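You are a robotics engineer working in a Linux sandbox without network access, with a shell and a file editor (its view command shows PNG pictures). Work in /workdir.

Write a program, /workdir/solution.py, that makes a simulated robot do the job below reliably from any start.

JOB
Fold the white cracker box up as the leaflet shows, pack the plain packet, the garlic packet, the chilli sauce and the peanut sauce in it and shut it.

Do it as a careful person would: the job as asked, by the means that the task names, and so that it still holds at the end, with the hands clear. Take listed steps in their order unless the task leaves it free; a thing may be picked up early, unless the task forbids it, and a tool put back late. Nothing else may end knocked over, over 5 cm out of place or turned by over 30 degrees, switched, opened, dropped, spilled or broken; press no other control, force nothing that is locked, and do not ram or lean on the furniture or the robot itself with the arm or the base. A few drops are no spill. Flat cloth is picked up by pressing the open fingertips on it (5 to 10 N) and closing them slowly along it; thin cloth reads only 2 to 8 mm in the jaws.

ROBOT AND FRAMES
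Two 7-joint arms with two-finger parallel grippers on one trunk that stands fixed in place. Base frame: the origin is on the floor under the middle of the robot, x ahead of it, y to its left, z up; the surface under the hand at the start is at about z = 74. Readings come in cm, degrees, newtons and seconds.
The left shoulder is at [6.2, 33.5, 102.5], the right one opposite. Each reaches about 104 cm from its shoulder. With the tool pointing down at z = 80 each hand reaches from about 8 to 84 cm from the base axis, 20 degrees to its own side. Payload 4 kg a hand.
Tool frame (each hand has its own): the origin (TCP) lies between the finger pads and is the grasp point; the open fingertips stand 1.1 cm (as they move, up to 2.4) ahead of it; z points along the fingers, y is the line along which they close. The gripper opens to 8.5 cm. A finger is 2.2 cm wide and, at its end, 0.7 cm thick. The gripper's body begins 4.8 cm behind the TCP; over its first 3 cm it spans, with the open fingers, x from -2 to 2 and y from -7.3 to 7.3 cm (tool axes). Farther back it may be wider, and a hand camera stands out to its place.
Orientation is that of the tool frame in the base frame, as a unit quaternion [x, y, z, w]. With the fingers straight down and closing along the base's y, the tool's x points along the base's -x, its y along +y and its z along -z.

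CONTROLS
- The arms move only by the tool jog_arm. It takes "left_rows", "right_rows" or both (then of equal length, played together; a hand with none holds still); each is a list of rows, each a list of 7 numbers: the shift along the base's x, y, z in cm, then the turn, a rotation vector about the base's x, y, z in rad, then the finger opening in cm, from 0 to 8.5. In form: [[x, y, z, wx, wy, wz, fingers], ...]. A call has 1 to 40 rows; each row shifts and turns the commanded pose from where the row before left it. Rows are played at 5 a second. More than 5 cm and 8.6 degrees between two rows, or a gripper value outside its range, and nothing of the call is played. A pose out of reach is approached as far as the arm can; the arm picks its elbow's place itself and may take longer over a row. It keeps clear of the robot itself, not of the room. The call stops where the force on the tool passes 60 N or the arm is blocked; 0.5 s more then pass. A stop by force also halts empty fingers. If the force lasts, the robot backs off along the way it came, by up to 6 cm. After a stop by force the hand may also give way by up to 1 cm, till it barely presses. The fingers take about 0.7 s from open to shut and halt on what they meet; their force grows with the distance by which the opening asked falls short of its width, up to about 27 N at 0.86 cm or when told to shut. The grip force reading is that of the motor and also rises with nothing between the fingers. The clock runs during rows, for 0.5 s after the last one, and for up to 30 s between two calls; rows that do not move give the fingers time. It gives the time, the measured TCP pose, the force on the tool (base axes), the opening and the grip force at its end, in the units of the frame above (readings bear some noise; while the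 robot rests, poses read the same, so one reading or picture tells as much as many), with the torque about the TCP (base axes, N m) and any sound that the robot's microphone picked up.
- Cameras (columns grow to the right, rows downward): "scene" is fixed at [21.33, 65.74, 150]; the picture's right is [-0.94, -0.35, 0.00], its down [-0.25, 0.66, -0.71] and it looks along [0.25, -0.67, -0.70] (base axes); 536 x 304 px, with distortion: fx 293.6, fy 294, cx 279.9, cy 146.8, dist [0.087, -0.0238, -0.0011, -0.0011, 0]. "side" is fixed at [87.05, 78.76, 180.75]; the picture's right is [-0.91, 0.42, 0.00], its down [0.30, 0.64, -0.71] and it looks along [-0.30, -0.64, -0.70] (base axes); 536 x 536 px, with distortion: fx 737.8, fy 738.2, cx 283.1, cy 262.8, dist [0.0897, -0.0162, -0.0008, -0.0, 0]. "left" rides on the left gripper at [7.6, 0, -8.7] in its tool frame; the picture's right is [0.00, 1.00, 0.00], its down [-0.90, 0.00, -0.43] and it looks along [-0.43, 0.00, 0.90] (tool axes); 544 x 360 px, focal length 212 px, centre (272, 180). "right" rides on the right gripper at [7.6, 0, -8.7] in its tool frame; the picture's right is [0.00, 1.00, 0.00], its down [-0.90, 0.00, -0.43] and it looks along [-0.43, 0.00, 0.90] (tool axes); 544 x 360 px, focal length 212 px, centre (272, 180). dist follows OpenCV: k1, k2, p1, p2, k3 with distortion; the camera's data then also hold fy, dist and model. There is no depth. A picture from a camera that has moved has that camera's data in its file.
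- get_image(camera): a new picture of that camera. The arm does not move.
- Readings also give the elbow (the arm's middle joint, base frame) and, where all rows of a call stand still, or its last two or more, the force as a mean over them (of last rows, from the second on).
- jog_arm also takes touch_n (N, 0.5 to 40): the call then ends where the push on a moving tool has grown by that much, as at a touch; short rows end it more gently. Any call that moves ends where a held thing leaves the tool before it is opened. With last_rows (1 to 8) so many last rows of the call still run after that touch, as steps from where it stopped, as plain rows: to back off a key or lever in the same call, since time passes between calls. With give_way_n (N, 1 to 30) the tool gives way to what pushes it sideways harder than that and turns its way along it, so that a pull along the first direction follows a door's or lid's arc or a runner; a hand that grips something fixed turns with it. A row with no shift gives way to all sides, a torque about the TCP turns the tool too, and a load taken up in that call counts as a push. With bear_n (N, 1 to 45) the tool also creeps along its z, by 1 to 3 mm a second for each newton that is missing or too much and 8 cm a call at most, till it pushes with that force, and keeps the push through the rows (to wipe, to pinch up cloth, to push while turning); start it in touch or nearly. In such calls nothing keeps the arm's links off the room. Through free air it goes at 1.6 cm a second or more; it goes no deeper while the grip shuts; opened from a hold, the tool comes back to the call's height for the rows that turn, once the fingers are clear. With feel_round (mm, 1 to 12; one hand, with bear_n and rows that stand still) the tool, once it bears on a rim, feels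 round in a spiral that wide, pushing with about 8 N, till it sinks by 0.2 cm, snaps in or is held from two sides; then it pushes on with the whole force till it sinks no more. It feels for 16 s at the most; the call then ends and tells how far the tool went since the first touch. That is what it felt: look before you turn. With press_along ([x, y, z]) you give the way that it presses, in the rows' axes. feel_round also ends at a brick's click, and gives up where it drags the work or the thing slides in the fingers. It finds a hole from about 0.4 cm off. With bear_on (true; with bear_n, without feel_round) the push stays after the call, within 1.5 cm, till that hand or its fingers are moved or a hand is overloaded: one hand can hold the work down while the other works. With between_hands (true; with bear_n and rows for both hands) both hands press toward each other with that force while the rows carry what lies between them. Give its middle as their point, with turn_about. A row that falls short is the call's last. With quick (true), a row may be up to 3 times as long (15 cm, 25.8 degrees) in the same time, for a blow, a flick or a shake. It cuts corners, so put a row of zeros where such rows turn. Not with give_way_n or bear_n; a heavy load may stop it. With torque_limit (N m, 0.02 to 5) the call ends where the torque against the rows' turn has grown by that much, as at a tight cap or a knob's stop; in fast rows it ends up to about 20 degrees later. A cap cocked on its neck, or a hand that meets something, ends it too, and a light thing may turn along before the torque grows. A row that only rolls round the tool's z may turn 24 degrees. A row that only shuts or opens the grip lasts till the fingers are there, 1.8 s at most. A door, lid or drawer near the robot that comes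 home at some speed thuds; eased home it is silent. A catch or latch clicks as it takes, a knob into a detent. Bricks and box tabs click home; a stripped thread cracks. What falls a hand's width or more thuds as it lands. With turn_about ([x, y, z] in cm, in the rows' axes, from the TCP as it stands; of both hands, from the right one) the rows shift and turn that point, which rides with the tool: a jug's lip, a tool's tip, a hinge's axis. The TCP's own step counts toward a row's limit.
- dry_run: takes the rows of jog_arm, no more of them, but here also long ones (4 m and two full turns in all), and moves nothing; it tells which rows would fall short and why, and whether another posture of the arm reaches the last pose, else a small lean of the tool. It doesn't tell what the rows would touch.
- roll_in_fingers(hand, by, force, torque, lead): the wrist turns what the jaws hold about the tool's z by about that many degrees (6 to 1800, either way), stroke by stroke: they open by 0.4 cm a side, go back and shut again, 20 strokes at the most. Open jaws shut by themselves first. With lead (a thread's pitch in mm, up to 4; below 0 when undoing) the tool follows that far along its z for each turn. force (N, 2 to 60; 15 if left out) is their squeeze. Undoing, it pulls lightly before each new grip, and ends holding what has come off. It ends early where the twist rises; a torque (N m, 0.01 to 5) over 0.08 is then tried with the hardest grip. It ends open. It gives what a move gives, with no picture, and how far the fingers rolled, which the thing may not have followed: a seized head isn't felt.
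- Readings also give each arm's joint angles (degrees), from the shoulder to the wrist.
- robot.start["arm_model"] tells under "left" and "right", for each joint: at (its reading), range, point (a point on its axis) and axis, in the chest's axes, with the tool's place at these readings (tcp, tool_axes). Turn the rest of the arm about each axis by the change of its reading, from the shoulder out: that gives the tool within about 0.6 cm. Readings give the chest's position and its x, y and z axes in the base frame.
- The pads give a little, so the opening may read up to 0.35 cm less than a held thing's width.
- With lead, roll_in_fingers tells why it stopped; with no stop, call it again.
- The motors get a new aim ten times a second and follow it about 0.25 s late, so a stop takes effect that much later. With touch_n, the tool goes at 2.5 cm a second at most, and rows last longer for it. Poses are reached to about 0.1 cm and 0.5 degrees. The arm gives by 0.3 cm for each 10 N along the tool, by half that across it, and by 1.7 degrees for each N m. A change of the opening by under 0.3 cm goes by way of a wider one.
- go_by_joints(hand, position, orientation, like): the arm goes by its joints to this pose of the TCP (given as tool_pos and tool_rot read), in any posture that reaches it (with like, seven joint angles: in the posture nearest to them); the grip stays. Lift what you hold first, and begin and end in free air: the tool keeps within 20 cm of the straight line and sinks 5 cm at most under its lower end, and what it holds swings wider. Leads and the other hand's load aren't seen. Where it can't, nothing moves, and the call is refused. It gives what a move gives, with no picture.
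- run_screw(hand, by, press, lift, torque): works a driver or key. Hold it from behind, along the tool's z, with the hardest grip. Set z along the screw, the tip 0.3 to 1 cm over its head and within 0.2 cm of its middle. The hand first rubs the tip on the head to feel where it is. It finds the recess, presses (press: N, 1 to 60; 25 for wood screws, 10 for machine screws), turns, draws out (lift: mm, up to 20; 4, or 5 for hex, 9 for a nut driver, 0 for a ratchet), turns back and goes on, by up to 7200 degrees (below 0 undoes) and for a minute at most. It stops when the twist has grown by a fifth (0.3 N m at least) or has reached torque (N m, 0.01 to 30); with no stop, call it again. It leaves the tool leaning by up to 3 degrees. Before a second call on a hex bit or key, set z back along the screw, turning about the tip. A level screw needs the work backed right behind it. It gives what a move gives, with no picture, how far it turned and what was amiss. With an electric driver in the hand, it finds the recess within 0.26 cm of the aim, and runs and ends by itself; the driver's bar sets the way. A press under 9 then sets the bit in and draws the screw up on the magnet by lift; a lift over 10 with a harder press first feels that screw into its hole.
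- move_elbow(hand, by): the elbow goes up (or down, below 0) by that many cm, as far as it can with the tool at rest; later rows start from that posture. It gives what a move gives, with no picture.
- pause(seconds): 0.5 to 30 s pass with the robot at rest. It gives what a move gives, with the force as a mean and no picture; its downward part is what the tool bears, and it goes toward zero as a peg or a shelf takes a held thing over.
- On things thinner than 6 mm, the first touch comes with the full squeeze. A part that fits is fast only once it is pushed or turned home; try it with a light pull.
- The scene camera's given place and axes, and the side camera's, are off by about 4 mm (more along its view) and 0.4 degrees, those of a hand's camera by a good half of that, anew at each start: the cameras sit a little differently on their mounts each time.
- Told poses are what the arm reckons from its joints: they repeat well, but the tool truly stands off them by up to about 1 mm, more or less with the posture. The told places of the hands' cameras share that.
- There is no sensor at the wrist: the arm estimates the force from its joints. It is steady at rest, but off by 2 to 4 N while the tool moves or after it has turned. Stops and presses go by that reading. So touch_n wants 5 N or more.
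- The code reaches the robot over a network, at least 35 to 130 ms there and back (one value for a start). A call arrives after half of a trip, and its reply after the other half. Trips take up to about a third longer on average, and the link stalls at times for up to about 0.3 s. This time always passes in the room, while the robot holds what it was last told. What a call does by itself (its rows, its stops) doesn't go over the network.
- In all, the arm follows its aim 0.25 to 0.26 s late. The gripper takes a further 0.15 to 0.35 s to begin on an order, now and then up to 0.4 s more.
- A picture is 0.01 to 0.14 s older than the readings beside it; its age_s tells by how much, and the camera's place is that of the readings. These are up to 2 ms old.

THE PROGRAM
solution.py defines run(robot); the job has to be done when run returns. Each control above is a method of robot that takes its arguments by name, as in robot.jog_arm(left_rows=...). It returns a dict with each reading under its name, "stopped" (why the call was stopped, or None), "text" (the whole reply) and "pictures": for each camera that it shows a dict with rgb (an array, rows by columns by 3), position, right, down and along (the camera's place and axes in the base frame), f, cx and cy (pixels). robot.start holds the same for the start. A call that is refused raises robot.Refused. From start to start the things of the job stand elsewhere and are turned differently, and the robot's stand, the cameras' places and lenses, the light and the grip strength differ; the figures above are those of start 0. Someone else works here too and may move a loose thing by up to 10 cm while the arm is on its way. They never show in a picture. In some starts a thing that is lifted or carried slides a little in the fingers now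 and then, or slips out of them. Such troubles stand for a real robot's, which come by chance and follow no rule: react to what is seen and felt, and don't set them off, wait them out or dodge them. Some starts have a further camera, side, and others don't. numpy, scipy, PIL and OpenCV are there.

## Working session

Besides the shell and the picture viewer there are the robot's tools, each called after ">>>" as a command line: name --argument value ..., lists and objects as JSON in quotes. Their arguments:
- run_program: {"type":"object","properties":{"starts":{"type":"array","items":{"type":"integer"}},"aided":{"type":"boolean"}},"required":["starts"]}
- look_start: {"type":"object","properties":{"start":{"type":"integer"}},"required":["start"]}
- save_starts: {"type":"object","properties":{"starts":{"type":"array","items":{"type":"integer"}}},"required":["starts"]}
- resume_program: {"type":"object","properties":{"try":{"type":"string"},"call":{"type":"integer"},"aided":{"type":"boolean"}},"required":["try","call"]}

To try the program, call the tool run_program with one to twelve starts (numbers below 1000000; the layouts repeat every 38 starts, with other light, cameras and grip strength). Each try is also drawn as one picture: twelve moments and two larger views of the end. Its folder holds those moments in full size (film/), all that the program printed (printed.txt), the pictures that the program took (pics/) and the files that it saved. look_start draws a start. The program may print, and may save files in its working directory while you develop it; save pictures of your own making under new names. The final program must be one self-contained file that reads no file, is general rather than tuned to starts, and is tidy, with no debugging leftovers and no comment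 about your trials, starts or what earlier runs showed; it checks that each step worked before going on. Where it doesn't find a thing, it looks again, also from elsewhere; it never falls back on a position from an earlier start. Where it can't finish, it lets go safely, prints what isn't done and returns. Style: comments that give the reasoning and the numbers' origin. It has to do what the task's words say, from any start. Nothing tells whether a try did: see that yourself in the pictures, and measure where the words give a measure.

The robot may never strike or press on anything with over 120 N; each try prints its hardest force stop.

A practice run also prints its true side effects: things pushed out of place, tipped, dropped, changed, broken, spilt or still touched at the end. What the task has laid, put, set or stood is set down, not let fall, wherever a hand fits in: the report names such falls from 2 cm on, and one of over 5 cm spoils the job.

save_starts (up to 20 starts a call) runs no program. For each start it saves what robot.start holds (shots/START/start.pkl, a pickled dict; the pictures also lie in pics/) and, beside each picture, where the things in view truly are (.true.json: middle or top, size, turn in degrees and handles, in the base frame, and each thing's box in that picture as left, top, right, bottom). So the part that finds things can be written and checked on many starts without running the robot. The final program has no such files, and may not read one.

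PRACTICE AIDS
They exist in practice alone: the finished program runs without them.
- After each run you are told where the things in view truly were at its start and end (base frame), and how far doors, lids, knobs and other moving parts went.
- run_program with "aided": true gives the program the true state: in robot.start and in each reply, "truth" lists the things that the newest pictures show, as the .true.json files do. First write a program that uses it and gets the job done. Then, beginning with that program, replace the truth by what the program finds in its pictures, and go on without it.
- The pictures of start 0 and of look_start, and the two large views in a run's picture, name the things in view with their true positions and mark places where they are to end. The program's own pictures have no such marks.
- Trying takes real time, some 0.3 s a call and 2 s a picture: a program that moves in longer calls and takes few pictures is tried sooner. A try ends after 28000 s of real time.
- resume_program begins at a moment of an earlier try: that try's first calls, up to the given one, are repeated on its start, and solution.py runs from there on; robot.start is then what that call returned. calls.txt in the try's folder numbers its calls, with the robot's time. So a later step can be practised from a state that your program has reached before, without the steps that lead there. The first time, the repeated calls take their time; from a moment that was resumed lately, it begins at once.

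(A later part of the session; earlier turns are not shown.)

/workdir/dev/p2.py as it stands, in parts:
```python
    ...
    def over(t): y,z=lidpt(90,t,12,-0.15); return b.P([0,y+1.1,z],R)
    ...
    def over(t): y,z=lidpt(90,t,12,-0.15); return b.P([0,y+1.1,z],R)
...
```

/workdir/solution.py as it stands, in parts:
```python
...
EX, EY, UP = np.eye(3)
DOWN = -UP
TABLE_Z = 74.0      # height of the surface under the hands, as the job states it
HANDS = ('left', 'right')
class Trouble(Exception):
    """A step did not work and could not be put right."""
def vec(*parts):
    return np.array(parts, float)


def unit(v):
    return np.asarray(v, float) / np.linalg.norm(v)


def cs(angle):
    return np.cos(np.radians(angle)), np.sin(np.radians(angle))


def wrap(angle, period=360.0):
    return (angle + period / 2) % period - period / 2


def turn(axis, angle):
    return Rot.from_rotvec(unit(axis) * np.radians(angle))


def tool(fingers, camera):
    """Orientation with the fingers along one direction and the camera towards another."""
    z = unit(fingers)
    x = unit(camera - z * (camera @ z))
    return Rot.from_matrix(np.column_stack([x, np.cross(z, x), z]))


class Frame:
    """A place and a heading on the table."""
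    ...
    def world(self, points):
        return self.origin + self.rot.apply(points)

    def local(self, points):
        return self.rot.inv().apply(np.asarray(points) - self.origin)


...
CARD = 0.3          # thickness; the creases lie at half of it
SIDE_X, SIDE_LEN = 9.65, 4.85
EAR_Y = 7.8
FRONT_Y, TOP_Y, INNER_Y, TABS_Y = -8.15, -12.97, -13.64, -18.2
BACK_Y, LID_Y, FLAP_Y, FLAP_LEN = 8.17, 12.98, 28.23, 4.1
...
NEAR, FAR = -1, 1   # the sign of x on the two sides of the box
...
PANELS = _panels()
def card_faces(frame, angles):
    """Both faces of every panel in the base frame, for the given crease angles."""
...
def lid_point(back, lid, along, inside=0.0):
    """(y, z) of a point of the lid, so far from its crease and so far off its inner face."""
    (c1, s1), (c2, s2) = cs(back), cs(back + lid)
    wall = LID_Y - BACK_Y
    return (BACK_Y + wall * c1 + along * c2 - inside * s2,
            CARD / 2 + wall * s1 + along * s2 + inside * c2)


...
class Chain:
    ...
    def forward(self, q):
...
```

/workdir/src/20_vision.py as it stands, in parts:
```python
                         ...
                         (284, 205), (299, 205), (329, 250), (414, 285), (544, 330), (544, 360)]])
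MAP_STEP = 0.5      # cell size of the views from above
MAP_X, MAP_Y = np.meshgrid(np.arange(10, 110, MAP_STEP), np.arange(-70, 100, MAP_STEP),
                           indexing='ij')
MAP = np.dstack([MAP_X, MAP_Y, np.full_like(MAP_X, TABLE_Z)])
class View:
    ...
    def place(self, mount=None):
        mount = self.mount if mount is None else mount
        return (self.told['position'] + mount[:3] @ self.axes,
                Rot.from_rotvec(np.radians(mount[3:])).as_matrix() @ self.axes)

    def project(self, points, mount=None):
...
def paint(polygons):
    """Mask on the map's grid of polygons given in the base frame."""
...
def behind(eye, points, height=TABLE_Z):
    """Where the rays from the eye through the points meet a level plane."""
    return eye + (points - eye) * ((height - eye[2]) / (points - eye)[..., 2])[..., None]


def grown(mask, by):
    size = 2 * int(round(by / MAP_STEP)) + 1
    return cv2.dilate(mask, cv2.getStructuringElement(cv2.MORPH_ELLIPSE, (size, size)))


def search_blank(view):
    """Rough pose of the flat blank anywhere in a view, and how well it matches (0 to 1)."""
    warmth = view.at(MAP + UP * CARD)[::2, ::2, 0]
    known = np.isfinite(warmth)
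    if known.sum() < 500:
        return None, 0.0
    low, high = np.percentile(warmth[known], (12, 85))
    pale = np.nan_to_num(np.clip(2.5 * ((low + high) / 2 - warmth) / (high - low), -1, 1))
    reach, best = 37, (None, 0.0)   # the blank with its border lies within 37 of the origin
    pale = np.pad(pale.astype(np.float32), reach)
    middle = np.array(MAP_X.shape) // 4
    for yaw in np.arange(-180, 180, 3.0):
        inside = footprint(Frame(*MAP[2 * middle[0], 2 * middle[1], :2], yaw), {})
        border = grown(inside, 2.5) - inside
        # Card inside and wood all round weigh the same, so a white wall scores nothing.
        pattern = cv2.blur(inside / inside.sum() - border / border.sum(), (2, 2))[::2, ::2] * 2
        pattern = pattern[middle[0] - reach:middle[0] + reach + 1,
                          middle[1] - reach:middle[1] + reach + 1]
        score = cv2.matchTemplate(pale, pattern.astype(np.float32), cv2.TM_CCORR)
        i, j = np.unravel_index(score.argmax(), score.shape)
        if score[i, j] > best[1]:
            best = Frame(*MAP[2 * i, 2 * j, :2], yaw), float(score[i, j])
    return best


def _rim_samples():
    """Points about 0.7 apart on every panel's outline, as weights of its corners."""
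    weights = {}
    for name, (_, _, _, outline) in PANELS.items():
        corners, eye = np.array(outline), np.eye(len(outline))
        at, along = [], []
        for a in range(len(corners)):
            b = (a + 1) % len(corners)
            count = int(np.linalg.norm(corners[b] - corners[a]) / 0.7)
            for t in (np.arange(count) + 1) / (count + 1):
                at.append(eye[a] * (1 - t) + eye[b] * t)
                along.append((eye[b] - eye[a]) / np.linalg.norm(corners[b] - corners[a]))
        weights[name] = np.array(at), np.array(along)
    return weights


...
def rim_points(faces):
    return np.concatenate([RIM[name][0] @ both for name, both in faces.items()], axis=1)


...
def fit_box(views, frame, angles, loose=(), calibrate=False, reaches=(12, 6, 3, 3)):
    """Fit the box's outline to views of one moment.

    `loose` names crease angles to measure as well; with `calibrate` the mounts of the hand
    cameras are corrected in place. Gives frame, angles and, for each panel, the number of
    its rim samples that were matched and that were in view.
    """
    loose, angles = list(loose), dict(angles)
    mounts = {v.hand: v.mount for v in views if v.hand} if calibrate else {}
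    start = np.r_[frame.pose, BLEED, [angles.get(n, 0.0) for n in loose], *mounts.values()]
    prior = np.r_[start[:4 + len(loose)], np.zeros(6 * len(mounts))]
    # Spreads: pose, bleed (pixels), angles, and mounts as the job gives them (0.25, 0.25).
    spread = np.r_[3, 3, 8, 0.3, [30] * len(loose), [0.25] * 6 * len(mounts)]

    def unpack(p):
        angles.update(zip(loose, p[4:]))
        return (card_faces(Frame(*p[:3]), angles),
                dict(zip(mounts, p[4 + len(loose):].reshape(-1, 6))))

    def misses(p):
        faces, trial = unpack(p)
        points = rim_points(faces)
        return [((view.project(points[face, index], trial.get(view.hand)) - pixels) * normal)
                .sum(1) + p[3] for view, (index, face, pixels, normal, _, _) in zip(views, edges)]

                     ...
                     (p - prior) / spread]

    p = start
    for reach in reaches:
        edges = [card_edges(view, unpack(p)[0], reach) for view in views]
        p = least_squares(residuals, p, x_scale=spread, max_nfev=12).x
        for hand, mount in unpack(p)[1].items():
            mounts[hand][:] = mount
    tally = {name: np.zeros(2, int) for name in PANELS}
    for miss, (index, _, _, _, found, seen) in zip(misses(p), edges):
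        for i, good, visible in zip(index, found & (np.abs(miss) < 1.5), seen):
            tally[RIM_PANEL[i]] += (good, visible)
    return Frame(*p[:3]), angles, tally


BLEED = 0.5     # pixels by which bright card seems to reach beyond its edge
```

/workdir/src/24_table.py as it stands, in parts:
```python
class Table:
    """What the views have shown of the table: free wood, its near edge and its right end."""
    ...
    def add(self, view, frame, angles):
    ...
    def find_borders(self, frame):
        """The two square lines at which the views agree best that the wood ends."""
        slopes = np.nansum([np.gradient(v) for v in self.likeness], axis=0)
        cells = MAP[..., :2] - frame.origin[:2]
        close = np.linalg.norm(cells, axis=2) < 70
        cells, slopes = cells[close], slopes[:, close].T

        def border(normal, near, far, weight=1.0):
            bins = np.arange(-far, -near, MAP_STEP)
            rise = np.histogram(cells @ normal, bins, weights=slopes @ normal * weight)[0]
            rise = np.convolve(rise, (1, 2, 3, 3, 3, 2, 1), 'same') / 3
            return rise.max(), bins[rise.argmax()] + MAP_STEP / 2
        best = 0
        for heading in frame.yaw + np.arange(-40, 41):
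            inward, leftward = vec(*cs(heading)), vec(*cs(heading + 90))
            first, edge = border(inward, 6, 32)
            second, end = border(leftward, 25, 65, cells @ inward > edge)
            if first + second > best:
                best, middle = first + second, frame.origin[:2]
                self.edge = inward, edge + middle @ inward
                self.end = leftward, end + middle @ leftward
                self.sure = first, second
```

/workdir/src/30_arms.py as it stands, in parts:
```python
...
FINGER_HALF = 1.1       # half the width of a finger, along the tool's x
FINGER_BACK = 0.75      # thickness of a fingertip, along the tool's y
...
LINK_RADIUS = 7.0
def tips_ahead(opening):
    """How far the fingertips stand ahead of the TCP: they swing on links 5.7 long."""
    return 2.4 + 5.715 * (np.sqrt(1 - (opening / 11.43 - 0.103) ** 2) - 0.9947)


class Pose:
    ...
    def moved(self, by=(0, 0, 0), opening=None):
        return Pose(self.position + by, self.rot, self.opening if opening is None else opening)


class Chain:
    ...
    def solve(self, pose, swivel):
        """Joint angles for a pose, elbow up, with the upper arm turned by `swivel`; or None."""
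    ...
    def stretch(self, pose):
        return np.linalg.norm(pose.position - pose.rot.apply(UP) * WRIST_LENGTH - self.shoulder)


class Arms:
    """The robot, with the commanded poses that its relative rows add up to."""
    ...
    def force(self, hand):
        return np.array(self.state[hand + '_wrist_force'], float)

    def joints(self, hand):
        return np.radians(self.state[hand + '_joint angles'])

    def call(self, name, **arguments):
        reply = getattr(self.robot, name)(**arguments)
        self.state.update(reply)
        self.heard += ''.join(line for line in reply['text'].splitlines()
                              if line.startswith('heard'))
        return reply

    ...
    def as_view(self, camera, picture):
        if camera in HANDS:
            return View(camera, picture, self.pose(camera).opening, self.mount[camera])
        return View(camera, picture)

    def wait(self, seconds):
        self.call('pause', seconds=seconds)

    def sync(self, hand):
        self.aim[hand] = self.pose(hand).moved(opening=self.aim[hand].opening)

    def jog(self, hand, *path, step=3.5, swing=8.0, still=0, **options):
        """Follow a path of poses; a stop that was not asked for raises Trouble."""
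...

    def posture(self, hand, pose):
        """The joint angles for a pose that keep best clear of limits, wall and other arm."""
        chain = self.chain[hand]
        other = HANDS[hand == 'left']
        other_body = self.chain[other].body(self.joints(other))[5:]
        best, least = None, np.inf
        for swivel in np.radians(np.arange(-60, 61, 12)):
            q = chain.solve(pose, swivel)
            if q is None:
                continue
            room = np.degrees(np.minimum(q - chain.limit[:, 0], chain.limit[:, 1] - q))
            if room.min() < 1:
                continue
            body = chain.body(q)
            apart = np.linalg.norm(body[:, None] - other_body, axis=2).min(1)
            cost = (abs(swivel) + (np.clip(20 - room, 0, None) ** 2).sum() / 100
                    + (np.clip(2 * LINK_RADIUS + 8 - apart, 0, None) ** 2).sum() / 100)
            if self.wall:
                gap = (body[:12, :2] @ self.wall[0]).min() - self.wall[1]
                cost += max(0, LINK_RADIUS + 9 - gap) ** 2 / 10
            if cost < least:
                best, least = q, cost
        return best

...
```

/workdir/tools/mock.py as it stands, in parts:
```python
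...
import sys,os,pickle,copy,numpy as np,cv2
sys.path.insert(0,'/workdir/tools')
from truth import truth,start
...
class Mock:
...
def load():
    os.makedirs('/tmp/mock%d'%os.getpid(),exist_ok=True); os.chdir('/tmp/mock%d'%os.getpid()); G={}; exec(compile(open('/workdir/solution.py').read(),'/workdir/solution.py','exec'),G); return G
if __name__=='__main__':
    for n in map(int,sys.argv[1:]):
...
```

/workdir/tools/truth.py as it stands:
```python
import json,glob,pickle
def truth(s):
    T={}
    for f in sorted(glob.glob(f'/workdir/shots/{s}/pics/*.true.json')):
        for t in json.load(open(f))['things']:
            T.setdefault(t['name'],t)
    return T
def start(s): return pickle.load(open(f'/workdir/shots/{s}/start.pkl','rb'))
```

```bash
cd /workdir && python3 - <<'E'
s=open('src/20_vision.py').read()
a=s.index('def search_blank'); b=s.index('def _rim_samples')
s=s[:a]+'''def search_box(view, frame, angles, turns):
    """Rough pose of the box anywhere in a view, and how well it matches (0 to 1).

    Tries the headings `turns` off that of `frame`, with the outline that the box shows there.
    """
    warmth = view.at(MAP + UP * CARD)[::2, ::2, 0]
    known = np.isfinite(warmth)
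    if known.sum() < 500:
        return frame, 0.0
    low, high = np.percentile(warmth[known], (12, 85))
    pale = np.nan_to_num(np.clip(2.5 * ((low + high) / 2 - warmth) / (high - low), -1, 1))
    reach, best = 37, (frame, 0.0)  # the blank with its border lies within 37 of the origin
    pale = np.pad(pale.astype(np.float32), reach)
    middle, eye = np.array(MAP_X.shape) // 4, view.place()[0]
    shift = MAP[2 * middle[0], 2 * middle[1]] - frame.origin
    for yaw in frame.yaw + turns:
        faces = card_faces(Frame(*frame.origin[:2], yaw), angles)
        inside = paint(behind(eye, both[1], TABLE_Z + CARD) + shift for both in faces.values())
        border = grown(inside, 2.5) - inside
        # Card inside and wood all round weigh the same, so a white wall scores nothing.
        pattern = cv2.blur(inside / inside.sum() - border / border.sum(), (2, 2))[::2, ::2] * 2
        pattern = pattern[middle[0] - reach:middle[0] + reach + 1,
                          middle[1] - reach:middle[1] + reach + 1]
        score = cv2.matchTemplate(pale, pattern.astype(np.float32), cv2.TM_CCORR)
        i, j = np.unravel_index(score.argmax(), score.shape)
        if score[i, j] > best[1]:
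            best = Frame(*MAP[2 * i, 2 * j, :2], wrap(yaw)), float(score[i, j])
    return best


def silhouette(view, faces):
    mask = np.zeros(view.colour.shape[:2], np.uint8)
    for both in faces.values():
        corners = view.project(both.reshape(-1, 3))
        if np.isfinite(corners).all():
            hull = cv2.convexHull(np.round(corners.clip(-5000, 5000) * 16).astype(np.int32))
            cv2.fillConvexPoly(mask, hull, 1, shift=4)
    return mask


def crease_angle(view, frame, angles, name):
    """The angle of one crease at which the box covers most card and least wood in a view."""
    warmth, light = view.colour[..., 0], view.colour[..., 2]
    inside = silhouette(view, card_faces(frame, angles)) > 0
    card, bright = np.nanmedian(warmth[inside]), np.nanpercentile(light[inside], 75)
    pale = np.nan_to_num(np.clip((card + 0.3 - warmth) / 0.15, -1, 1))
    pale[(pale > 0) & (light < bright - 1.3)] = 0   # the other hand
    tried = np.arange(0, 131, 4.0)
    score = np.array([pale[silhouette(view, card_faces(frame, {**angles, name: t})) > 0].sum()
                      for t in tried])
    # Of angles that look alike, the expected one is taken.
    return tried[(score - 0.5 * np.abs(tried - angles.get(name, 0))).argmax()]


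'''+s[b:]
s=s.replace("[30] * len(loose)","[8] * len(loose)")
s=s.replace('''    cameras are corrected in place. Gives frame, angles and, for each panel, the number of
    its rim samples that were matched and that were in view.
''','''    cameras are corrected in place. Gives frame, angles and the numbers of rim samples that
    were matched and that were in view.
''')
a=s.index("    tally = {name"); b=s.index("BLEED = 0.5")
s=s[:a]+'''    matched = sum((e[4] & (np.abs(m) < 1.5)).sum() for m, e in zip(misses(p), edges))
    return Frame(*p[:3]), angles, matched, sum(e[5].sum() for e in edges)
'''
s=s.replace("MAP_STEP = 0.5 ","BLEED = 0.5         # pixels by which bright card seems to reach beyond its edge\nMAP_STEP = 0.5 ")
open('src/20_vision.py','w').write(s)

s=open('src/30_arms.py').read()
a=s.index('    def posture(')
s=s[:a]+'''    def posture(self, hand, goal, then=()):
        """Joint angles for a pose that keep best clear of limits, wall and the other arm.

        The poses `then` must be reachable from there without turning the wrist through its stop.
        """
        chain, other = self.chain[hand], HANDS[hand == 'left']
        other_body = self.chain[other].body(self.joints(other))[5:]

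        def cost(q):
            room = np.degrees(np.minimum(q - chain.limit[:, 0], chain.limit[:, 1] - q))
            body = chain.body(q)
            apart = np.linalg.norm(body[:, None] - other_body, axis=2).min(1)
            total = ((np.clip(20 - room, 0, None) ** 2).sum() / 100 + 100 * (room.min() < 1)
                     + (np.clip(2 * LINK_RADIUS + 8 - apart, 0, None) ** 2).sum() / 100)
            if self.wall:
                gap = (body[:12, :2] @ self.wall[0]).min() - self.wall[1]
                total += max(0, LINK_RADIUS + 9 - gap) ** 2 / 10
            return total
        best, least = None, np.inf
        for swivel in np.radians(np.arange(-60, 61, 12)):
            q = chain.solve(goal, swivel)
            if q is None or cost(q) >= 100:
                continue
            total = abs(swivel) + 0.5 * abs(swivel - self.joints(hand)[2]) + cost(q)
            for later in (chain.solve(pose, swivel) for pose in then):
                total += 20 if later is None or abs(later - q)[6] > np.pi else cost(later)
            if total < least:
                best, least = q, total
        return best

    def travel(self, hand, goal, then=()):
        """Go through free air to a pose, by the joints if the posture has to change."""
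        q = self.posture(hand, goal, then)
        if q is None:
            raise Trouble(f'the {hand} hand cannot reach its place')
        change = np.abs(q - self.joints(hand))
        if change[2] > 0.3 or change.max() > 0.9:
            stopped = self.call('go_by_joints', hand=hand, position=goal.position.tolist(),
                                orientation=goal.rot.as_quat().tolist(),
                                like=np.degrees(q).tolist())['stopped']
            self.sync(hand)
            if stopped:
                raise Trouble(f'the {hand} hand was stopped: {stopped}')
        self.jog(hand, goal)
        if np.linalg.norm(self.pose(hand).position - goal.position) > 1.5:
            self.sync(hand)
            raise Trouble(f'the {hand} hand fell short of its place')
'''
s=s.replace('''        self.state.update(reply)
''','''        self.state.update(reply)
''').replace('''        reply = getattr(self.robot, name)(**arguments)
''','''        try:
            reply = getattr(self.robot, name)(**arguments)
        except self.robot.Refused as refusal:
            raise Trouble(f'{name} was refused: {refusal}') from None
''')
open('src/30_arms.py','w').write(s)
s=open('src/24_table.py').read()
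s=s.replace("                self.sure = first, second\n","")
s+='''
    def room(self):
        """A function that gives the distance of points from whatever stands on the table."""
        taken = ~self.free & (MAP[..., :2] @ self.edge[0] > self.edge[1] + 1)
        taken = cv2.morphologyEx(taken.astype(np.uint8), cv2.MORPH_OPEN, np.ones((4, 4), np.uint8))
        field = (cv2.distanceTransform(1 - taken, cv2.DIST_L2, 5)
                 - cv2.distanceTransform(taken, cv2.DIST_L2, 5)) * MAP_STEP

        def room(points):
            cells = np.round((points[..., :2] - MAP[0, 0, :2]) / MAP_STEP).astype(int)
            cells = cells.clip(0, np.array(field.shape) - 1)
            return field[cells[..., 0], cells[..., 1]]
        return room
'''
open('src/24_table.py','w').write(s)
E
cat > src/40_bench.py <<'E'


# ---------------------------------------------------------------------------------------
# Working on the box.
# ---------------------------------------------------------------------------------------

SIDE_OF = {'left': 1, 'right': -1}      # the sign of y on which each hand stays
EASY_STRETCH = 68.0


def upright(camera):
    return tool(DOWN, camera)


def leaning(hand, angle):
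    """The hand leans back to its own side, camera first, and so leaves room for the other."""
    c, s = cs(angle)
    return tool((0, -SIDE_OF[hand] * s, -c), EY * SIDE_OF[hand])


class Bench:
    """The arms and what is known of the box, with the moves that all steps share."""

    def __init__(self, robot):
        self.arms, self.table = Arms(robot), Table()
        self.frame, self.angles = None, {}
        self.springy = set()    # creases whose angles are measured anew at every look
        self.holding = None

    def at(self, point, rot, opening=0.0, offset=(0, 0, 0), frame=None):
        """The pose that puts the fingertips, plus an offset in tool axes, at a point."""
        frame = frame or self.frame
        rot = frame.rot * rot
        return Pose(frame.world(point) - rot.apply(offset + UP * tips_ahead(opening)), rot, opening)

    def tip(self, hand):
        pose = self.arms.pose(hand)
        return self.frame.local(pose.position + pose.rot.apply(UP * tips_ahead(pose.opening)))

    def press(self, hand, force, direction, *path, **options):
        self.arms.press(hand, force, self.frame.rot.apply(direction), *path, **options)

    def leave(self, hand, by, opening=None):
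        self.arms.leave(hand, self.frame.rot.apply(by), opening)

    def station(self, hand, point, rot, opening=0.0, then=()):
        """Go to a place high over the box, or as near to it as the arm easily gets."""
        arms, goal = self.arms, self.at(point, rot, opening)
        inward = unit((arms.chain[hand].shoulder - goal.position) * (1, 1, 0))
        while arms.chain[hand].stretch(goal) > EASY_STRETCH:
            goal = goal.moved(inward)
        rise = min(goal.position[2], TABLE_Z + 22) - arms.aim[hand].position[2]
        if rise > 4:
            arms.jog(hand, arms.aim[hand].moved(UP * rise))
        arms.travel(hand, goal, then)

    def park(self, hand):
        rot = self.frame.rot.inv() * self.arms.aim[hand].rot
        self.station(hand, (-3, 18 * SIDE_OF[hand] + 2, 22), rot, self.arms.aim[hand].opening)

    def fit(self, view):
        """Update the box's pose from a view; search for it if it is not where it was."""
        frame, angles, matched, seen = fit_box([view], self.frame, self.angles, self.springy)
        if matched < 0.6 * seen:
            start, _ = search_box(view, self.frame, self.angles, np.arange(-30, 31, 3.0))
            other = fit_box([view], start, self.angles, self.springy, reaches=(16, 10, 6, 3, 3))
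            if other[2] > matched + 10:
                frame, angles, matched, seen = other
        good = matched >= max(30, 0.35 * seen)
        if good:
            self.frame, self.angles = frame, angles
        return good

    def look(self, hand, *creases):
        """Find the box, from elsewhere if need be, and measure the creases just worked on."""
        home = self.arms.aim[hand]
        for shift in ((0, 0, 0), (-4, 4 * SIDE_OF[hand], 6), (-8, 0, 12)):
            if any(shift):
                self.arms.jog(hand, home.moved(self.frame.rot.apply(shift)))
            view = self.arms.view(hand)
            if self.fit(view):
                break
        else:
            raise Trouble('the box is not to be seen')
        for name in creases:
            self.angles[name] = crease_angle(view, self.frame, self.angles, name)
            self.springy.add(name)
        if creases:
            self.fit(view)
        return view

    def survey(self):
        """Find the blank and the table, and set the hand cameras' mounts right."""
        arms = self.arms
        views = [arms.as_view(*item) for item in arms.robot.start['pictures'].items()]
        for _ in range(3):
            self.frame, score = max((search_box(view, Frame(45, 0, 0), {}, np.arange(-90, 90, 3.0))
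                                     for view in views), key=lambda found: found[1])
            if score > 0.45:
                break
            for hand in HANDS:
                arms.jog(hand, arms.aim[hand].moved((2, 5 * SIDE_OF[hand] + 3, 4)))
            views = [arms.view(camera) for camera in arms.robot.start['pictures']]
        else:
            raise Trouble('the blank is not to be seen')
        for view in views:
            self.table.add(view, self.frame, {})
        self.table.find_borders(self.frame)
        arms.wall = self.table.end
        # The right hand starts close to the wall, where a change of posture would swing it.
        self.station('left', (-3, 20, 30), upright(-EX), 8.5)
        arms.jog('right', Pose((42, -20, TABLE_Z + 30), arms.aim['right'].rot, 8.5))
        # Seen with the camera on two different sides, a mount's error and the blank's pose
        # can be told apart.
        views = []
        for hand, y, cameras in (('left', 8, (-EY, -EX)), ('right', -3, (EX, -EY))):
            for camera in cameras:
                self.station(hand, (-1, y, 29), upright(camera), 8.5)
                views.append(arms.view(hand))
            if hand == 'left':
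                self.station(hand, (-3, 24, 29), upright(-EX), 8.5)
        if not self.fit(views[-1]):
            self.look('right')
        # Were the blank moved meanwhile, the earlier views would not show it at its place.
        same = [view for view in views
                if np.abs(fit_box([view], self.frame, {})[0].pose - self.frame.pose).max() < 1.2]
        self.frame = fit_box(same, self.frame, {}, calibrate=True)[0]
        self.station('right', (0, -20, 29), upright(-EY), 8.5)
        for view in views + [arms.view('right'), arms.view('scene')]:
            self.table.add(view, self.frame, {})
        self.table.find_borders(self.frame)
        arms.wall = self.table.end

    def hold(self, hand, x, y, against=(0, 0, 0)):
        """Pin the card with one fingertip. Friction is about 0.3, so it takes 43 N, slanted
        against the push to come, to bear the 21 N that lift an edge."""
        rot, push = leaning(hand, 30), unit(DOWN + 0.2 * np.asarray(against))
        self.release()
        if np.linalg.norm(self.tip(hand) - (x, y, 3)) > 5:
            self.station(hand, (x - 1, y + 9 * SIDE_OF[hand], 18), rot,
                         then=[self.at((x, y, 1), rot)])
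            self.look(hand)
        self.pin(hand, 43, push, self.at((x, y + 2 * SIDE_OF[hand], 5.5), rot),
                 self.at(vec(x, y, 0.5) - 0.7 * push, rot))

    def pin(self, hand, force, push, *path):
        for _ in range(3):
            self.arms.jog(hand, *path)
            try:
                self.press(hand, force, push, still=3, bear_on=True)
                self.holding = hand
                return
            except Trouble:
                self.leave(hand, UP * 4)
        raise Trouble('the box could not be held down')

    def release(self):
        if self.holding:
            self.leave(self.holding, UP * 4.5)
            self.holding = None

    def best_place(self, spots, reaches):
        """The pose for the box that leaves room at the spots (x, y, room) where fingers will
        go and brings the (hand, x, y) of `reaches` within reach."""
        room, (inward, edge) = self.table.room(), self.table.edge
        square = np.degrees(np.arctan2(inward[1], inward[0]))
        outline = self.frame.local(rim_points(card_faces(self.frame, self.angles))[0, ::3])
        spots, (hands, *targets) = np.array(spots, float), zip(*reaches)
        shoulders = np.array([self.arms.chain[hand].shoulder[:2] for hand in hands])
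        shifts = np.stack(np.meshgrid(*[np.arange(-16, 16.1)] * 2), -1).reshape(-1, 1, 2)

        def places(points, yaw, share=1.0):
            rot = turn(UP, self.frame.yaw + share * (yaw - self.frame.yaw)).as_matrix()[:2, :2]
            return self.frame.origin[:2] + share * shifts + points[:, :2] @ rot.T

        def lack(have, want):
            return (np.clip(want - have, 0, None) ** 2).sum(1)
        best, least = None, np.inf
        for yaw in [self.frame.yaw, *(square + np.arange(-20, 21, 4))]:
            # The floor's near edge, and the lid's, stay on the table.
            support = places(np.array([(-9.6, -8), (-9.6, 8), (-8, 26)]), yaw) @ inward - edge
            reach = np.linalg.norm(places(np.array(targets).T, yaw) - shoulders, axis=2)
            cost = (sum(lack(room(places(outline, yaw, share)), 1.0) for share in (0.5, 1.0))
                    + 2 * lack(room(places(spots, yaw)), spots[:, 2]) + 2 * lack(support, 1.5)
                    + lack(-reach, -64) / 15 + 5 * lack(-reach, -70)
                    + ((yaw - square) / 10) ** 2 + np.linalg.norm(shifts[:, 0], axis=1) / 10)
            if yaw == self.frame.yaw:
                cost[len(cost) // 2] -= 1.5     # staying saves a grip
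            if cost.min() < least:
                best = Frame(*(self.frame.origin[:2] + shifts[cost.argmin(), 0]), yaw)
                least = cost.min()
        return best

    def drag(self, hand, spot, camera, goal):
        """Slide the box to a pose by one of its walls."""
        arms, rot = self.arms, upright(camera)
        lookout = vec(spot[0] / 2, spot[1] / 2, 22)
        for _ in range(3):
            if (np.abs(goal.pose - self.frame.pose) < (1.5, 1.5, 3)).all():
                return
            self.release()
            self.park(HANDS[hand == 'left'])
            self.station(hand, lookout, rot, then=[self.at(spot, rot, frame=f)
                                                   for f in (self.frame, goal)])
            self.look(hand)
            arms.jog(hand, self.at(spot + UP * 6, rot, 3.5), self.at(spot, rot, 3.5))
            arms.jog(hand, self.at(spot, rot), still=3)
            way = [Frame(*pose) for pose in np.linspace(self.frame.pose, goal.pose, 6)[1:]]
            try:
                arms.jog(hand, *(self.at(spot + UP * 0.1, rot, frame=f) for f in way),
                         step=1.2, swing=3)
            except Trouble:
                pass    # the look below tells how far the box came
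            self.frame = goal
            arms.jog(hand, arms.aim[hand].moved(opening=3.5), still=3)
            arms.jog(hand, arms.aim[hand].moved(UP * 7), self.at(lookout, rot))
            self.look(hand)
E
cat > src/50_fold.py <<'E'


class Folder(Bench):
    """The leaflet's steps. A crease comes to rest at about 0.6 of the angle at which it was
    held for five seconds, so whatever is to stand up is first folded far over."""

    def lift_edge(self, hand, crease, outward, length, rot, force, to=42, step=3.0):
        """Raise a flat panel: a fingertip pushes on its edge, so that it stands up like a strut."""
        arms, start = self.arms, crease + outward * (length + FINGER_HALF + 0.7)
        arms.jog(hand, self.at(start + UP * 9, rot), self.at(start + UP * 0.6, rot))
        arms.jog(hand, self.at(start - UP * 0.05, rot), step=0.4)
        self.press(hand, force, -outward, still=5)
        foot = self.tip(hand) - outward * length
        arc = [foot + length * (outward * c + UP * s)
               for c, s in map(cs, np.arange(step, to + 0.1, step))]
        self.press(hand, force, -outward, *(self.at(point, rot) for point in arc))
        self.leave(hand, outward * 4.2 + UP)

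    def fold_over(self, crease, outward, length, rot, to, radius, force):
        """Go under a raised panel, push it over and keep it there, by a force if one is given."""
        arms = self.arms

        def against_edge(angle):
            c, s = cs(angle)
            return (crease + outward * (length * c + CARD / 2 * s + FINGER_HALF)
                    + UP * np.interp(angle, (40, 88), (0.6, radius)))

        def on_back(angle):
            c, s = cs(angle)
            return (crease + outward * (radius * c + CARD / 2 * s + FINGER_HALF)
                    + UP * (radius * s + CARD / 2 * (1 - c)))
        first = against_edge(0) + outward * 0.4
        path = [first + UP * min(8, self.tip('left')[2] - first[2]), first,
                *map(against_edge, np.arange(25, 91, 9)), *map(on_back, np.linspace(100, to, 8))]
        arms.jog('left', *(self.at(point, rot) for point in path))
        if force:
            c, s = cs(to)
            self.press('left', force, UP * c - outward * s, still=28)
        else:
            arms.wait(6)
        self.leave('left', UP * 2.5 + outward * 0.6)
        arms.jog('left', self.at(self.tip('left') + UP * 2 + outward * 1.5, rot),
                 self.at(crease + outward * 2 + UP * 7, rot))

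    def stand_up(self, name, hold_y, lift_at, fold_at, length, to, radius, force, least):
        """Fold a side, a wing or the flap. The right hand holds, the left one folds."""
        outward = PANELS[name][2]
        rot = upright(-np.abs(outward))
        lift_at, fold_at = (PANELS[name][1] + EY * y for y in (lift_at, fold_at))
        lookout = vec(lift_at[0] / 4, max(hold_y + 8, lift_at[1] - 3), 20)
        then = [self.at(lift_at + outward * 7, rot), self.at(fold_at - outward * 3, rot)]
        for attempt in range(4):
            self.release()
            self.station('left', lookout, rot, then=then)
            self.hold('right', 0, hold_y, outward)
            self.look('left')
            try:
                if self.angles.get(name, 0) < 25:
                    self.lift_edge('left', lift_at, outward, length, rot, 21 + 2 * attempt
                                   + 2 * (name == 'flap'))
                self.fold_over(fold_at, outward, length, rot, to, radius, force)
                self.angles[name] = 0.59 * to
            except Trouble:
                self.leave('left', outward * 2 + UP * 6)
            self.station('left', lookout, rot)
            self.look('left', name)
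            if self.angles[name] >= least:
                return
        raise Trouble(f'the {name} does not stand up')

    def fold_side(self, s):
        self.stand_up(('side', s), -2, 0, 4, SIDE_LEN, 160, 3.8, 25, least=80)

    def sides(self):
        """The near side goes first: it is the handle to bring the far one within reach."""
        self.fold_side(NEAR)
        spots = [(16.5, 0, 3), (16.5, 4, 3), (0, -20.5, 2.5), (21, -10, 1.5)]
        spots += [(s * 16.3, y, 2.2) for s in (NEAR, FAR) for y in (-10, 10)]
        reaches = [('left', 17, 0), ('left', 16.5, 10), ('right', 16.5, -10), ('right', 0, 4)]
        self.drag('left', vec(-SIDE_X, 3, 2), -EY, self.best_place(spots, reaches))
        self.fold_side(FAR)

    def fold_ear(self, hand, s, end, rot, to):
        """Sweep an ear round its upright crease, 3.6 from it and low, where the side is stiff."""
        crease, outward = vec(s * SIDE_X, end * EAR_Y, 1.3), EX * s

        def on_back(angle):
            c, s = cs(angle)
            along, inner = EY * end * c - outward * s, -EY * end * s - outward * c
            return crease + 3.6 * along - inner * (CARD / 2 + np.abs(inner) @ (FINGER_HALF, 0.9, 0))
        # Folding the side over has bent the ear outwards, so the finger starts far out.
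        first, last = crease + outward * 6.6 + EY * end * 2.2, on_back(to)
        path = [first + UP * 7.5, first, *map(on_back, np.linspace(-30, to, 12))]
        self.arms.jog(hand, *(self.at(point, rot) for point in path))
        self.arms.wait(4.5)
        self.arms.jog(hand, self.at(last - outward * 1.5 + UP, rot),
                      self.at(last - outward * 2 + UP * 7.5, rot))

    def ears(self, hand, end, rot, to):
        names = [('back ear' if end > 0 else 'front ear', s) for s in (NEAR, FAR)]
        lookout = vec(0, 9 * end, 20)
        then = [self.at((s * 16, 10 * end, 1), rot) for s in (NEAR, FAR)]
        self.release()
        self.park(HANDS[hand == 'left'])
        self.station(hand, lookout, rot, then=then)
        self.hold(HANDS[hand == 'left'], 0, -3 * end, -EY * (end < 0))
        self.look(hand)
        for _ in range(3):
            for name in names:
                if self.angles.get(name, 0) < 60:
                    self.fold_ear(hand, name[1], end, rot, to)
                    self.angles[name] = 0.57 * to
            self.station(hand, lookout, rot)
            self.look(hand, *names)
            if min(self.angles[name] for name in names) >= 60:
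                return
        raise Trouble('the ears do not stay in')

    def raise_front(self):
        """Lift the long front panel by its edge, then wedge a finger under it."""
        rot, crease = upright(EY), EY * FRONT_Y

        def under(y, z, lean):
            return self.at((0, y, z), turn(EX, lean) * rot, offset=EX * FINGER_HALF)
        self.station('right', (0, -14, 18), rot, then=[under(-19, 1, 0), under(-15, 1, 20)])
        self.lift_edge('right', crease, -EY, 10.0, rot, 13, to=30, step=1.5)
        self.arms.jog('right', under(-19, 3, 0), under(-18.7, 0.25, 0))
        self.arms.jog('right', under(-16.8, 0.4, 3), under(-15.4, 1.2, 18), step=0.7, swing=4)
        path = []
        for angle in (15, 22, 30, 38, 46, 54, 62, 70, 80, 90, 98):
            (c, s), radius = cs(angle), np.interp(angle, (40, 60), (7.2, 7.8))
            path.append(under(FRONT_Y - radius * c, CARD / 2 + radius * s,
                              np.interp(angle, (40, 90), (20, 0))))
        self.arms.jog('right', *path, under(-12, 8.5, 0), under(-16, 10, 0))

    def roll_front(self):
        """Push the front wall upright, tip the inner wall over the ears and pinch it home."""
        arms, rot = self.arms, upright(EX)

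        def finger(y, z, lean=0.0, opening=0.0, back=0.0):
            """The pose that puts the inner finger's pad, or its back, at a point."""
            return self.at((0, y, z), turn(EX, lean) * rot, opening, -EY * (opening / 2 + back))

        def pinching(angle):
            (c, s), radius = cs(angle), np.interp(angle, (40, 90), (3.3, 2.9))
            inner = vec(-7.3 + radius * c + CARD / 2 * s, 4.9 - radius * s + CARD / 2 * c)
            span = inner - (-8.0, min(2.3, inner[1]))
            return finger(*inner, np.degrees(np.arctan2(span[1], span[0])), np.linalg.norm(span))
        self.station('right', (0, -15, 19), rot, then=[finger(-17, 5), pinching(8), finger(-5, 1)])
        self.look('right', 'front')
        arc = [(FRONT_Y - 7.8 * c, CARD / 2 + 7.8 * s)
               for c, s in map(cs, (45, 55, 65, 75, 85, 95, 102))]
        arms.jog('right', *(finger(y, z, back=FINGER_BACK) for y, z in (
            (-19, 11), (-17, 5.6), *arc, (-5.5, 7.6), (-4.5, 7.0), (-3.8, 6.3), (-3.5, 5.7))))
        # The inner finger stays on the inner wall while the other opens to behind the front wall.
        arms.jog('right', *(finger(-4, 5.8, 0, opening) for opening in (1, 2, 3, 4)),
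                 finger(-4, 5.7, 8, 5.3), finger(-4, 5.6, 16, 5.6), finger(-4, 5.4, 24, 5.4),
                 finger(-4, 5.1, 32, 5.1), still=1)
        for angles in ((8, 16, 24), (32, 40, 48), (56, 64, 72)):
            arms.jog('right', *map(pinching, angles))
        # Only a pinch close to the floor brings the tabs over their slots.
        arms.jog('right', finger(-5, 1.8, 0, 3.3), finger(-5, 0.6, 0, 3.3), still=1)
        arms.jog('right', finger(-6.2, 0.55, 0, 2.1), still=2)
        arms.jog('right', finger(-7.7, 0.5), still=5)
        arms.jog('right', arms.aim['right'].moved(opening=3), still=3)
        arms.jog('right', arms.aim['right'].moved(UP * 7.5))

    def seat_front(self):
        rot = upright(EX)
        self.arms.jog('right', self.at((0, -7.7, 7), rot), self.at((0, -7.7, 5.8), rot), still=2)
        self.press('right', 30, DOWN, still=10)
        self.leave('right', UP * 4)

    def front(self):
        self.arms.heard = ''
        self.raise_front()
        self.angles.update(front=43, top=20)
        self.springy |= {'front', 'top'}
        self.roll_front()
        self.seat_front()
        if 'click' not in self.arms.heard:
            raise Trouble('the tabs did not click into their slots')
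        locked = ['front', 'top', 'inner'] + [(name, s) for s in (NEAR, FAR)
                                              for name in ('side', 'front ear')]
        self.angles.update(dict.fromkeys(locked, 90.0))
        self.springy -= set(locked)
        self.release()

    def wings_and_flap(self):
        """First the box slides into the room that its front has left, away from the rack."""
        spots = [(s * 15.5, y, 3) for s in (NEAR, FAR) for y in (19, 24.5)]
        spots += [(x, 39, 3) for x in (-7, 0, 7)] + [(0, -11, 2)]
        reaches = [('left', 16, 19), ('right', 0, 6), ('right', 6, 4)]
        self.drag('right', vec(0, -7.8, 2), EX, self.best_place(spots, reaches))
        for s in (FAR, NEAR):
            self.stand_up(('wing', s), 15, 19, 24.5, 4.1, 165, 3.2, 12, least=85)
        # The flap must rest a little short of square: its spring is what keeps the lid shut.
        self.stand_up('flap', 14.5, 0, 0, FLAP_LEN, 146, 3.2, None, least=72)

    def raise_lid(self):
        """Bring the back wall up, with the lid, by the near wing; the front wall is held down."""
        arms = self.arms

        def grip(angle, opening):
            return self.at((-8.9, *lid_point(angle, 0, 7.5, 2.9)),
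                           turn(EX, 0.85 * angle - 25) * upright(-EY), opening, DOWN)
        self.release()
        self.station('left', (-4, 22, 20), turn(EX, -25) * upright(-EY),
                     then=[grip(0, 0), grip(75, 0)])
        rot = leaning('right', 35)
        self.station('right', (2, -12, 18), rot)
        self.look('right')
        self.pin('right', 30, DOWN, self.at((3, -7.9, 5.8), rot, offset=EX * FINGER_HALF))
        self.look('left')
        arms.jog('left', grip(0, 2.5).moved(UP * 6), grip(0, 2.5))
        arms.jog('left', grip(0, 0), still=3)
        arms.jog('left', *(grip(angle, 0) for angle in (5, 10, 15, 20, 25, 30)))
        arms.jog('left', *(grip(angle, 0) for angle in (37, 45, 52, 60, 68, 75)))
        arms.wait(5)
        arms.jog('left', *(grip(angle, 0) for angle in (68, 60, 52, 45)))
        arms.jog('left', grip(45, 2.5), still=2)
        arms.jog('left', arms.aim['left'].moved(UP * 8))
        self.angles.update(back=40, lid=0)
        self.springy |= {'back', 'lid'}
        self.release()
        self.park('right')
        self.station('left', (-2, 14, 28), upright(-EY))
        self.look('left', 'back')

    def shut(self):
        arms, rot = self.arms, leaning('left', 25)

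        def pushing(angle):
            return self.at((0, *lid_point(angle, 0, 12.5, -CARD / 2)), rot,
                           offset=-EX * FINGER_HALF)

        def closing(angle):
            return self.at((0, *lid_point(90, angle, 10, -CARD / 2)), rot,
                           offset=EX * np.interp(angle, (60, 70), (-FINGER_HALF, FINGER_HALF)))
        self.station('left', (-2, 30, 24), rot, then=[pushing(30), closing(90)])
        guide = leaning('right', 8)
        self.station('right', (0, -8, 20), guide)
        self.look('right')
        # The finger that holds the front wall down stands a little proud of its inner face, so
        # that the flap slides down it into the box.
        self.pin('right', 25, DOWN, self.at((0, -7.15, 5.9), guide, offset=-EX * FINGER_HALF))
        arms.jog('left', self.at((0, 30, 17), rot), self.at((0, 29, 7), rot),
                 *map(pushing, (30, 36, 42, 50, 58, 66, 74, 82, 90)))
        for angles in ((8, 16, 24, 32, 40, 48, 56), (60, 64, 68, 72, 76, 80)):
            arms.jog('left', *map(closing, angles))
        self.leave('right', UP * 2 - EY * 0.5)
        self.holding = None
        self.leave('right', UP * 3 - EY * 6)
        arms.jog('left', *map(closing, (83, 86, 88, 90, 92)))
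        self.press('left', 20, DOWN, still=5)
        arms.wait(5)
        self.leave('left', UP * 3)
        self.angles.update(back=88, lid=92)
        self.park('left')
        self.station('right', (0, -6, 22), guide)
        self.look('right', 'lid')
E
cat > dv/dbg.py <<'E'
import re as _re, pickle as _pk, builtins as _bi, time as _time
np.set_printoptions(precision=2, suppress=True, linewidth=200)
_LOG=open('log.txt','w')
def print(*a): _LOG.write(' '.join(map(str,a))+'\n'); _LOG.flush()
SHORT={'left side':'LS','right side':'RS','left front ear':'LFE','right front ear':'RFE','left back ear':'LBE','right back ear':'RBE','front wall':'FW','wall top':'WT','inner wall':'IW','back wall':'BW','lid':'LID','left lid wing':'LW','right lid wing':'RW','lid flap':'FL'}
MINE={('side',-1):'LS',('side',1):'RS',('front ear',-1):'LFE',('front ear',1):'RFE',('back ear',-1):'LBE',('back ear',1):'RBE','front':'FW','top':'WT','inner':'IW','back':'BW','lid':'LID',('wing',-1):'LW',('wing',1):'RW','flap':'FL'}
_D=dict(T={},new={},seen={},n=0,job=None,depth=0)
_call=Arms.call
def _take(r):
    if r.get('truth'):
        tr=r['truth']; tr=tr['things'] if isinstance(tr,dict) else tr
        _D['new']={t['name'].replace('white cracker box ',''):t for t in tr}; _D['T'].update(_D['new'])
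def _dcall(self,name,**a):
    try: r=_call(self,name,**a)
    except Trouble as e: print('  REFUSED',name,str(e)[:250]); raise
    _D['n']+=1
    for l in r.get('text','').split('\n'):
        if l and not _re.match(r'(left|right)_|chest|time|(left|right) joints allow|taken|stops so far',l): print('  TEXT',_D['n'],l[:170])
    _take(r)
    if name=='get_image':
        c=a['camera']; p=r['pictures'][c]; j=_D['job']
        _pk.dump(dict(cam=c,pic=p,truth=_D['new'],T=_D['T'],opening=self.state.get(c+'_opening'),mount=self.mount.get(c),joints={h:self.state[h+'_joint angles'] for h in HANDS},frame=j and j.frame and j.frame.pose,angles=j and j.angles,springy=j and j.springy),open('v%03d_%s.pkl'%(_D['n'],c),'wb'))
    return r
Arms.call=_dcall
def _truepose(T=None):
    T=T or _D['new']; b=T.get('white cracker box')
    if not b: return None
    p={k:np.array(v['pivot'][:2]) for k,v in T.items() if 'pivot' in v}; yaw=b['yaw']
    for a,c,o in(('left side','right side',0),('front wall','back wall',90)):
        if a in p and c in p: d=p[c]-p[a]; yaw=np.clip(np.degrees(np.arctan2(d[1],d[0]))-o,b['yaw']-.5,b['yaw']+.5); break
    return vec(*b['centre'][:2],yaw)
def _changes():
    t=_D['new']; out=[]
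    for k,v in SHORT.items():
        if k in t and abs(t[k]['now']-_D['seen'].get(k,0))>2.5: _D['seen'][k]=t[k]['now']; out.append(f"{v}={t[k]['now']:.0f}")
    return ' '.join(out)
_f=lambda v,n=1:','.join(f'{x:.{n}f}' for x in v)
def _err(j):
    p=_truepose()
    return '' if p is None or j.frame is None else 'e(%s)'%_f(j.frame.pose-p)
def _trace(cls,name,show):
    old=getattr(cls,name)
    def new(self,*a,**k):
        _D['job']=self
        try: r=old(self,*a,**k)
        except Trouble as e: print(f"{_D['n']} {name} TROUBLE {e}"); raise
        s=show(self,r,*a,**k)
        if s is not None: print(f"{_D['n']} {name}",s,_changes())
        return r
    setattr(cls,name,new)
_fit=fit_box
def fit_box(*a,**k): r=_fit(*a,**k); _D['fit']=r[2:]; return r
def _hand(j,h): return f"{h[0]}({_f(j.tip(h))}) F({_f(j.frame.rot.inv().apply(j.arms.force(h)),0)})"
_trace(Bench,'look',lambda j,r,h,*c: f"{h[0]} {_err(j)} {_D['fit'][0]}/{_D['fit'][1]} "+' '.join(f"{MINE[n]}~{j.angles[n]:.0f}" for n in c))
_trace(Bench,'survey',lambda j,r: f"t={j.arms.state['time']:.0f} {_f(j.frame.pose)} {_err(j)} edge {j.table.edge[1]:.1f} end {j.table.end[1]:.1f}")
_trace(Bench,'best_place',lambda j,r,*a: f"{_f(j.frame.pose,0)} -> {_f(r.pose,0)}")
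_trace(Bench,'pin',lambda j,r,h,*a: _hand(j,h))
for _n in 'lift_edge fold_over fold_ear raise_front roll_front seat_front'.split(): _trace(Folder,_n,lambda j,r,*a,**k:_err(j))
for _n in 'sides ears front wings_and_flap raise_lid shut'.split(): _trace(Folder,_n,lambda j,r,*a,**k:f"DONE t={j.arms.state['time']:.0f}")
def _save(j,tag):
    _pk.dump(dict(frame=j.frame.pose,angles=j.angles,springy=j.springy,holding=j.holding,table=vars(j.table),mount=j.arms.mount,wall=j.arms.wall,aim={h:(p.position,p.rot.as_quat(),p.opening) for h,p in j.arms.aim.items()},model=j.arms.robot.start['arm_model'],n=_D['n']),open(f's_{tag}.pkl','wb')); print(f"== {tag} call {_D['n']}")
def _load(cls,robot,path):
    S=_pk.load(open('/workdir/runs/'+path,'rb')); robot.start['arm_model']=S['model']; j=cls(robot); _D['job']=j; _D['n']=S['n']
    j.frame=Frame(*S['frame']); j.angles=S['angles']; j.springy=S['springy']; j.holding=S['holding']; vars(j.table).update(S['table']); j.arms.mount=S['mount']; j.arms.wall=S['wall']
    j.arms.aim={h:Pose(p,Rot.from_quat(q),g) for h,(p,q,g) in S['aim'].items()}; return j
def _arms(robot): _take(robot.start)
E
cat > dv/fold.py <<'E'
def run(robot):
    j=Folder(robot)
    for tag,step in (('survey',j.survey),('sides',j.sides),('bears',lambda:j.ears('left',1,upright(-EX),155)),('fears',lambda:j.ears('right',-1,upright(EX),145)),('front',j.front),('wings',j.wings_and_flap),('lid',j.raise_lid),('shut',j.shut)):
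        step(); _save(j,tag)
    for i in range(2): j.arms.wait(20); print('wait',_D['new'].get('lid',{}).get('now'))
E
./build fold.py; wc -l solution.py
```

```text
1215 solution.py
```

```bash
cd /workdir && cat > tools/kmock.py <<'E'
"""kinematics-only dry run of solution.py: python3 tools/kmock.py STARTS"""
import sys; sys.path.insert(0,'/workdir/tools')
from mock import *
from multiprocessing import Pool
def handpts(p,R,g):
    L=[(0,0,1.5,1.2),(0,0,-1,1.5)]+[(0,y,-5,2.5) for y in(-3,3)]+[(0,y,-9,3.7) for y in(-2.7,2.7)]+[(7.6,0,-10,2.5),(0,0,-14,4.5),(0,0,-20,4.5),(0,0,-26,5)]
    L=np.array(L,float); return p+L[:,:3]@R.T,L[:,3]
def one(n):
    G=load(); m=Mock(n,G); m.heard='heard: click'; out=[]
    T=m.T; b=T['white cracker box']
    G['fit_box']=lambda v,f,a,*x,**k:(f,dict(a),100,100); G['_D']['fit']=(0,0)
    G['crease_angle']=lambda v,f,a,n:a.get(n,0)
    add=G['Table'].add
    G['Table'].add=lambda s,v,f,a: add(s,v,f,a) if any(v.told is p for p in m.start['pictures'].values()) else None
    if 'mock_setup' in G: G['mock_setup'](m)
    W=dict(apart=(99,0),wall=(99,0),lim=(99,0),miss=(0,0))
    def watch(h):
        pts={}
        for k in m.H:
            p,R,P,_=m.K[k].forward(m.q[k]); a,r=handpts(p,R,m.g[k]); bd=m.K[k].body(m.q[k])[4:17]
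            pts[k]=(np.vstack([a,bd]),np.r_[r,[6]*len(bd)])
        (a,r),(c,s)=pts['left'],pts['right']
        d=(np.linalg.norm(a[:,None]-c,axis=2)-r[:,None]-s).min(); N=G['_D']['n']
        W['apart']=min(W['apart'],(round(d,1),N))
        nrm=np.array([0,1.]) if n%38!=1 else np.array([-.707,.707])
        if N>3: W['wall']=min(W['wall'],(round((pts[h][0][:,:2]@nrm-pts[h][1]).min()+49.5,1),N))
        K=m.K[h]; W['lim']=min(W['lim'],(round(np.degrees(np.minimum(m.q[h]-K.limit[:,0],K.limit[:,1]-m.q[h])).min()),N))
    m.watch=watch
    rep=m.reply
    def reply(stopped=None):
        for h in m.H: W['miss']=max(W['miss'],(round(np.linalg.norm(m.K[h].forward(m.q[h])[0]-m.cmd[h][0]),1),G['_D']['n']))
        return rep(stopped)
    m.reply=reply
    G['run'](m); L=open('log.txt').read().split('\n'); open(f'/tmp/kmock{n}.txt','w').write('\n'.join(l for l in L if 'TEXT' not in l))
    bp=' ; '.join(l.split('best_place')[1].strip() for l in L if 'best_place' in l)
    bad=[l for l in L if 'TROUBLE' in l or 'Error' in l]
    return f"{n} t{m.t:.0f} c{m.calls} "+' '.join(f'{k}{v[0]:g}@{v[1]}' for k,v in W.items())+f" | {bp} {bad[:1] or ''}"
if __name__=='__main__':
    ids=list(map(int,sys.argv[1:])) or range(38)
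    with Pool(min(len(ids),os.cpu_count()),maxtasksperchild=1) as p: print('\n'.join(p.map(one,ids,1)))
E
nproc; export OMP_NUM_THREADS=1 OPENBLAS_NUM_THREADS=1; time python3 tools/kmock.py 0; tail -20 /tmp/kmock0.txt
```

```text
2
0 t427 c193 apart2.8@31 wall6.6@107 lim0@148 miss4.4@188 | 42,2,9 -> 42,2,9 ; 42,2,9 -> 42,2,9 
165 pin r(-0.0,14.5,0.6) F(0,-8,42) 
166 look l  0/0  
171 lift_edge  
175 fold_over  
178 look l  0/0 FL~86 
178 wings_and_flap DONE t=319 
== wings call 178
184 look r  0/0  
186 pin r(3.0,-7.0,5.8) F(0,0,30) 
187 look l  0/0  
201 look l  0/0 BW~40 
201 raise_lid DONE t=353 
== lid call 201
205 look r  0/0  
207 pin r(-0.0,-8.2,5.1) F(0,0,25) 
221 look r  0/0 LID~92 
221 shut DONE t=387 
== shut call 221
wait None
wait None
real	0m4.379s
user	0m3.685s
sys	0m0.239s
```

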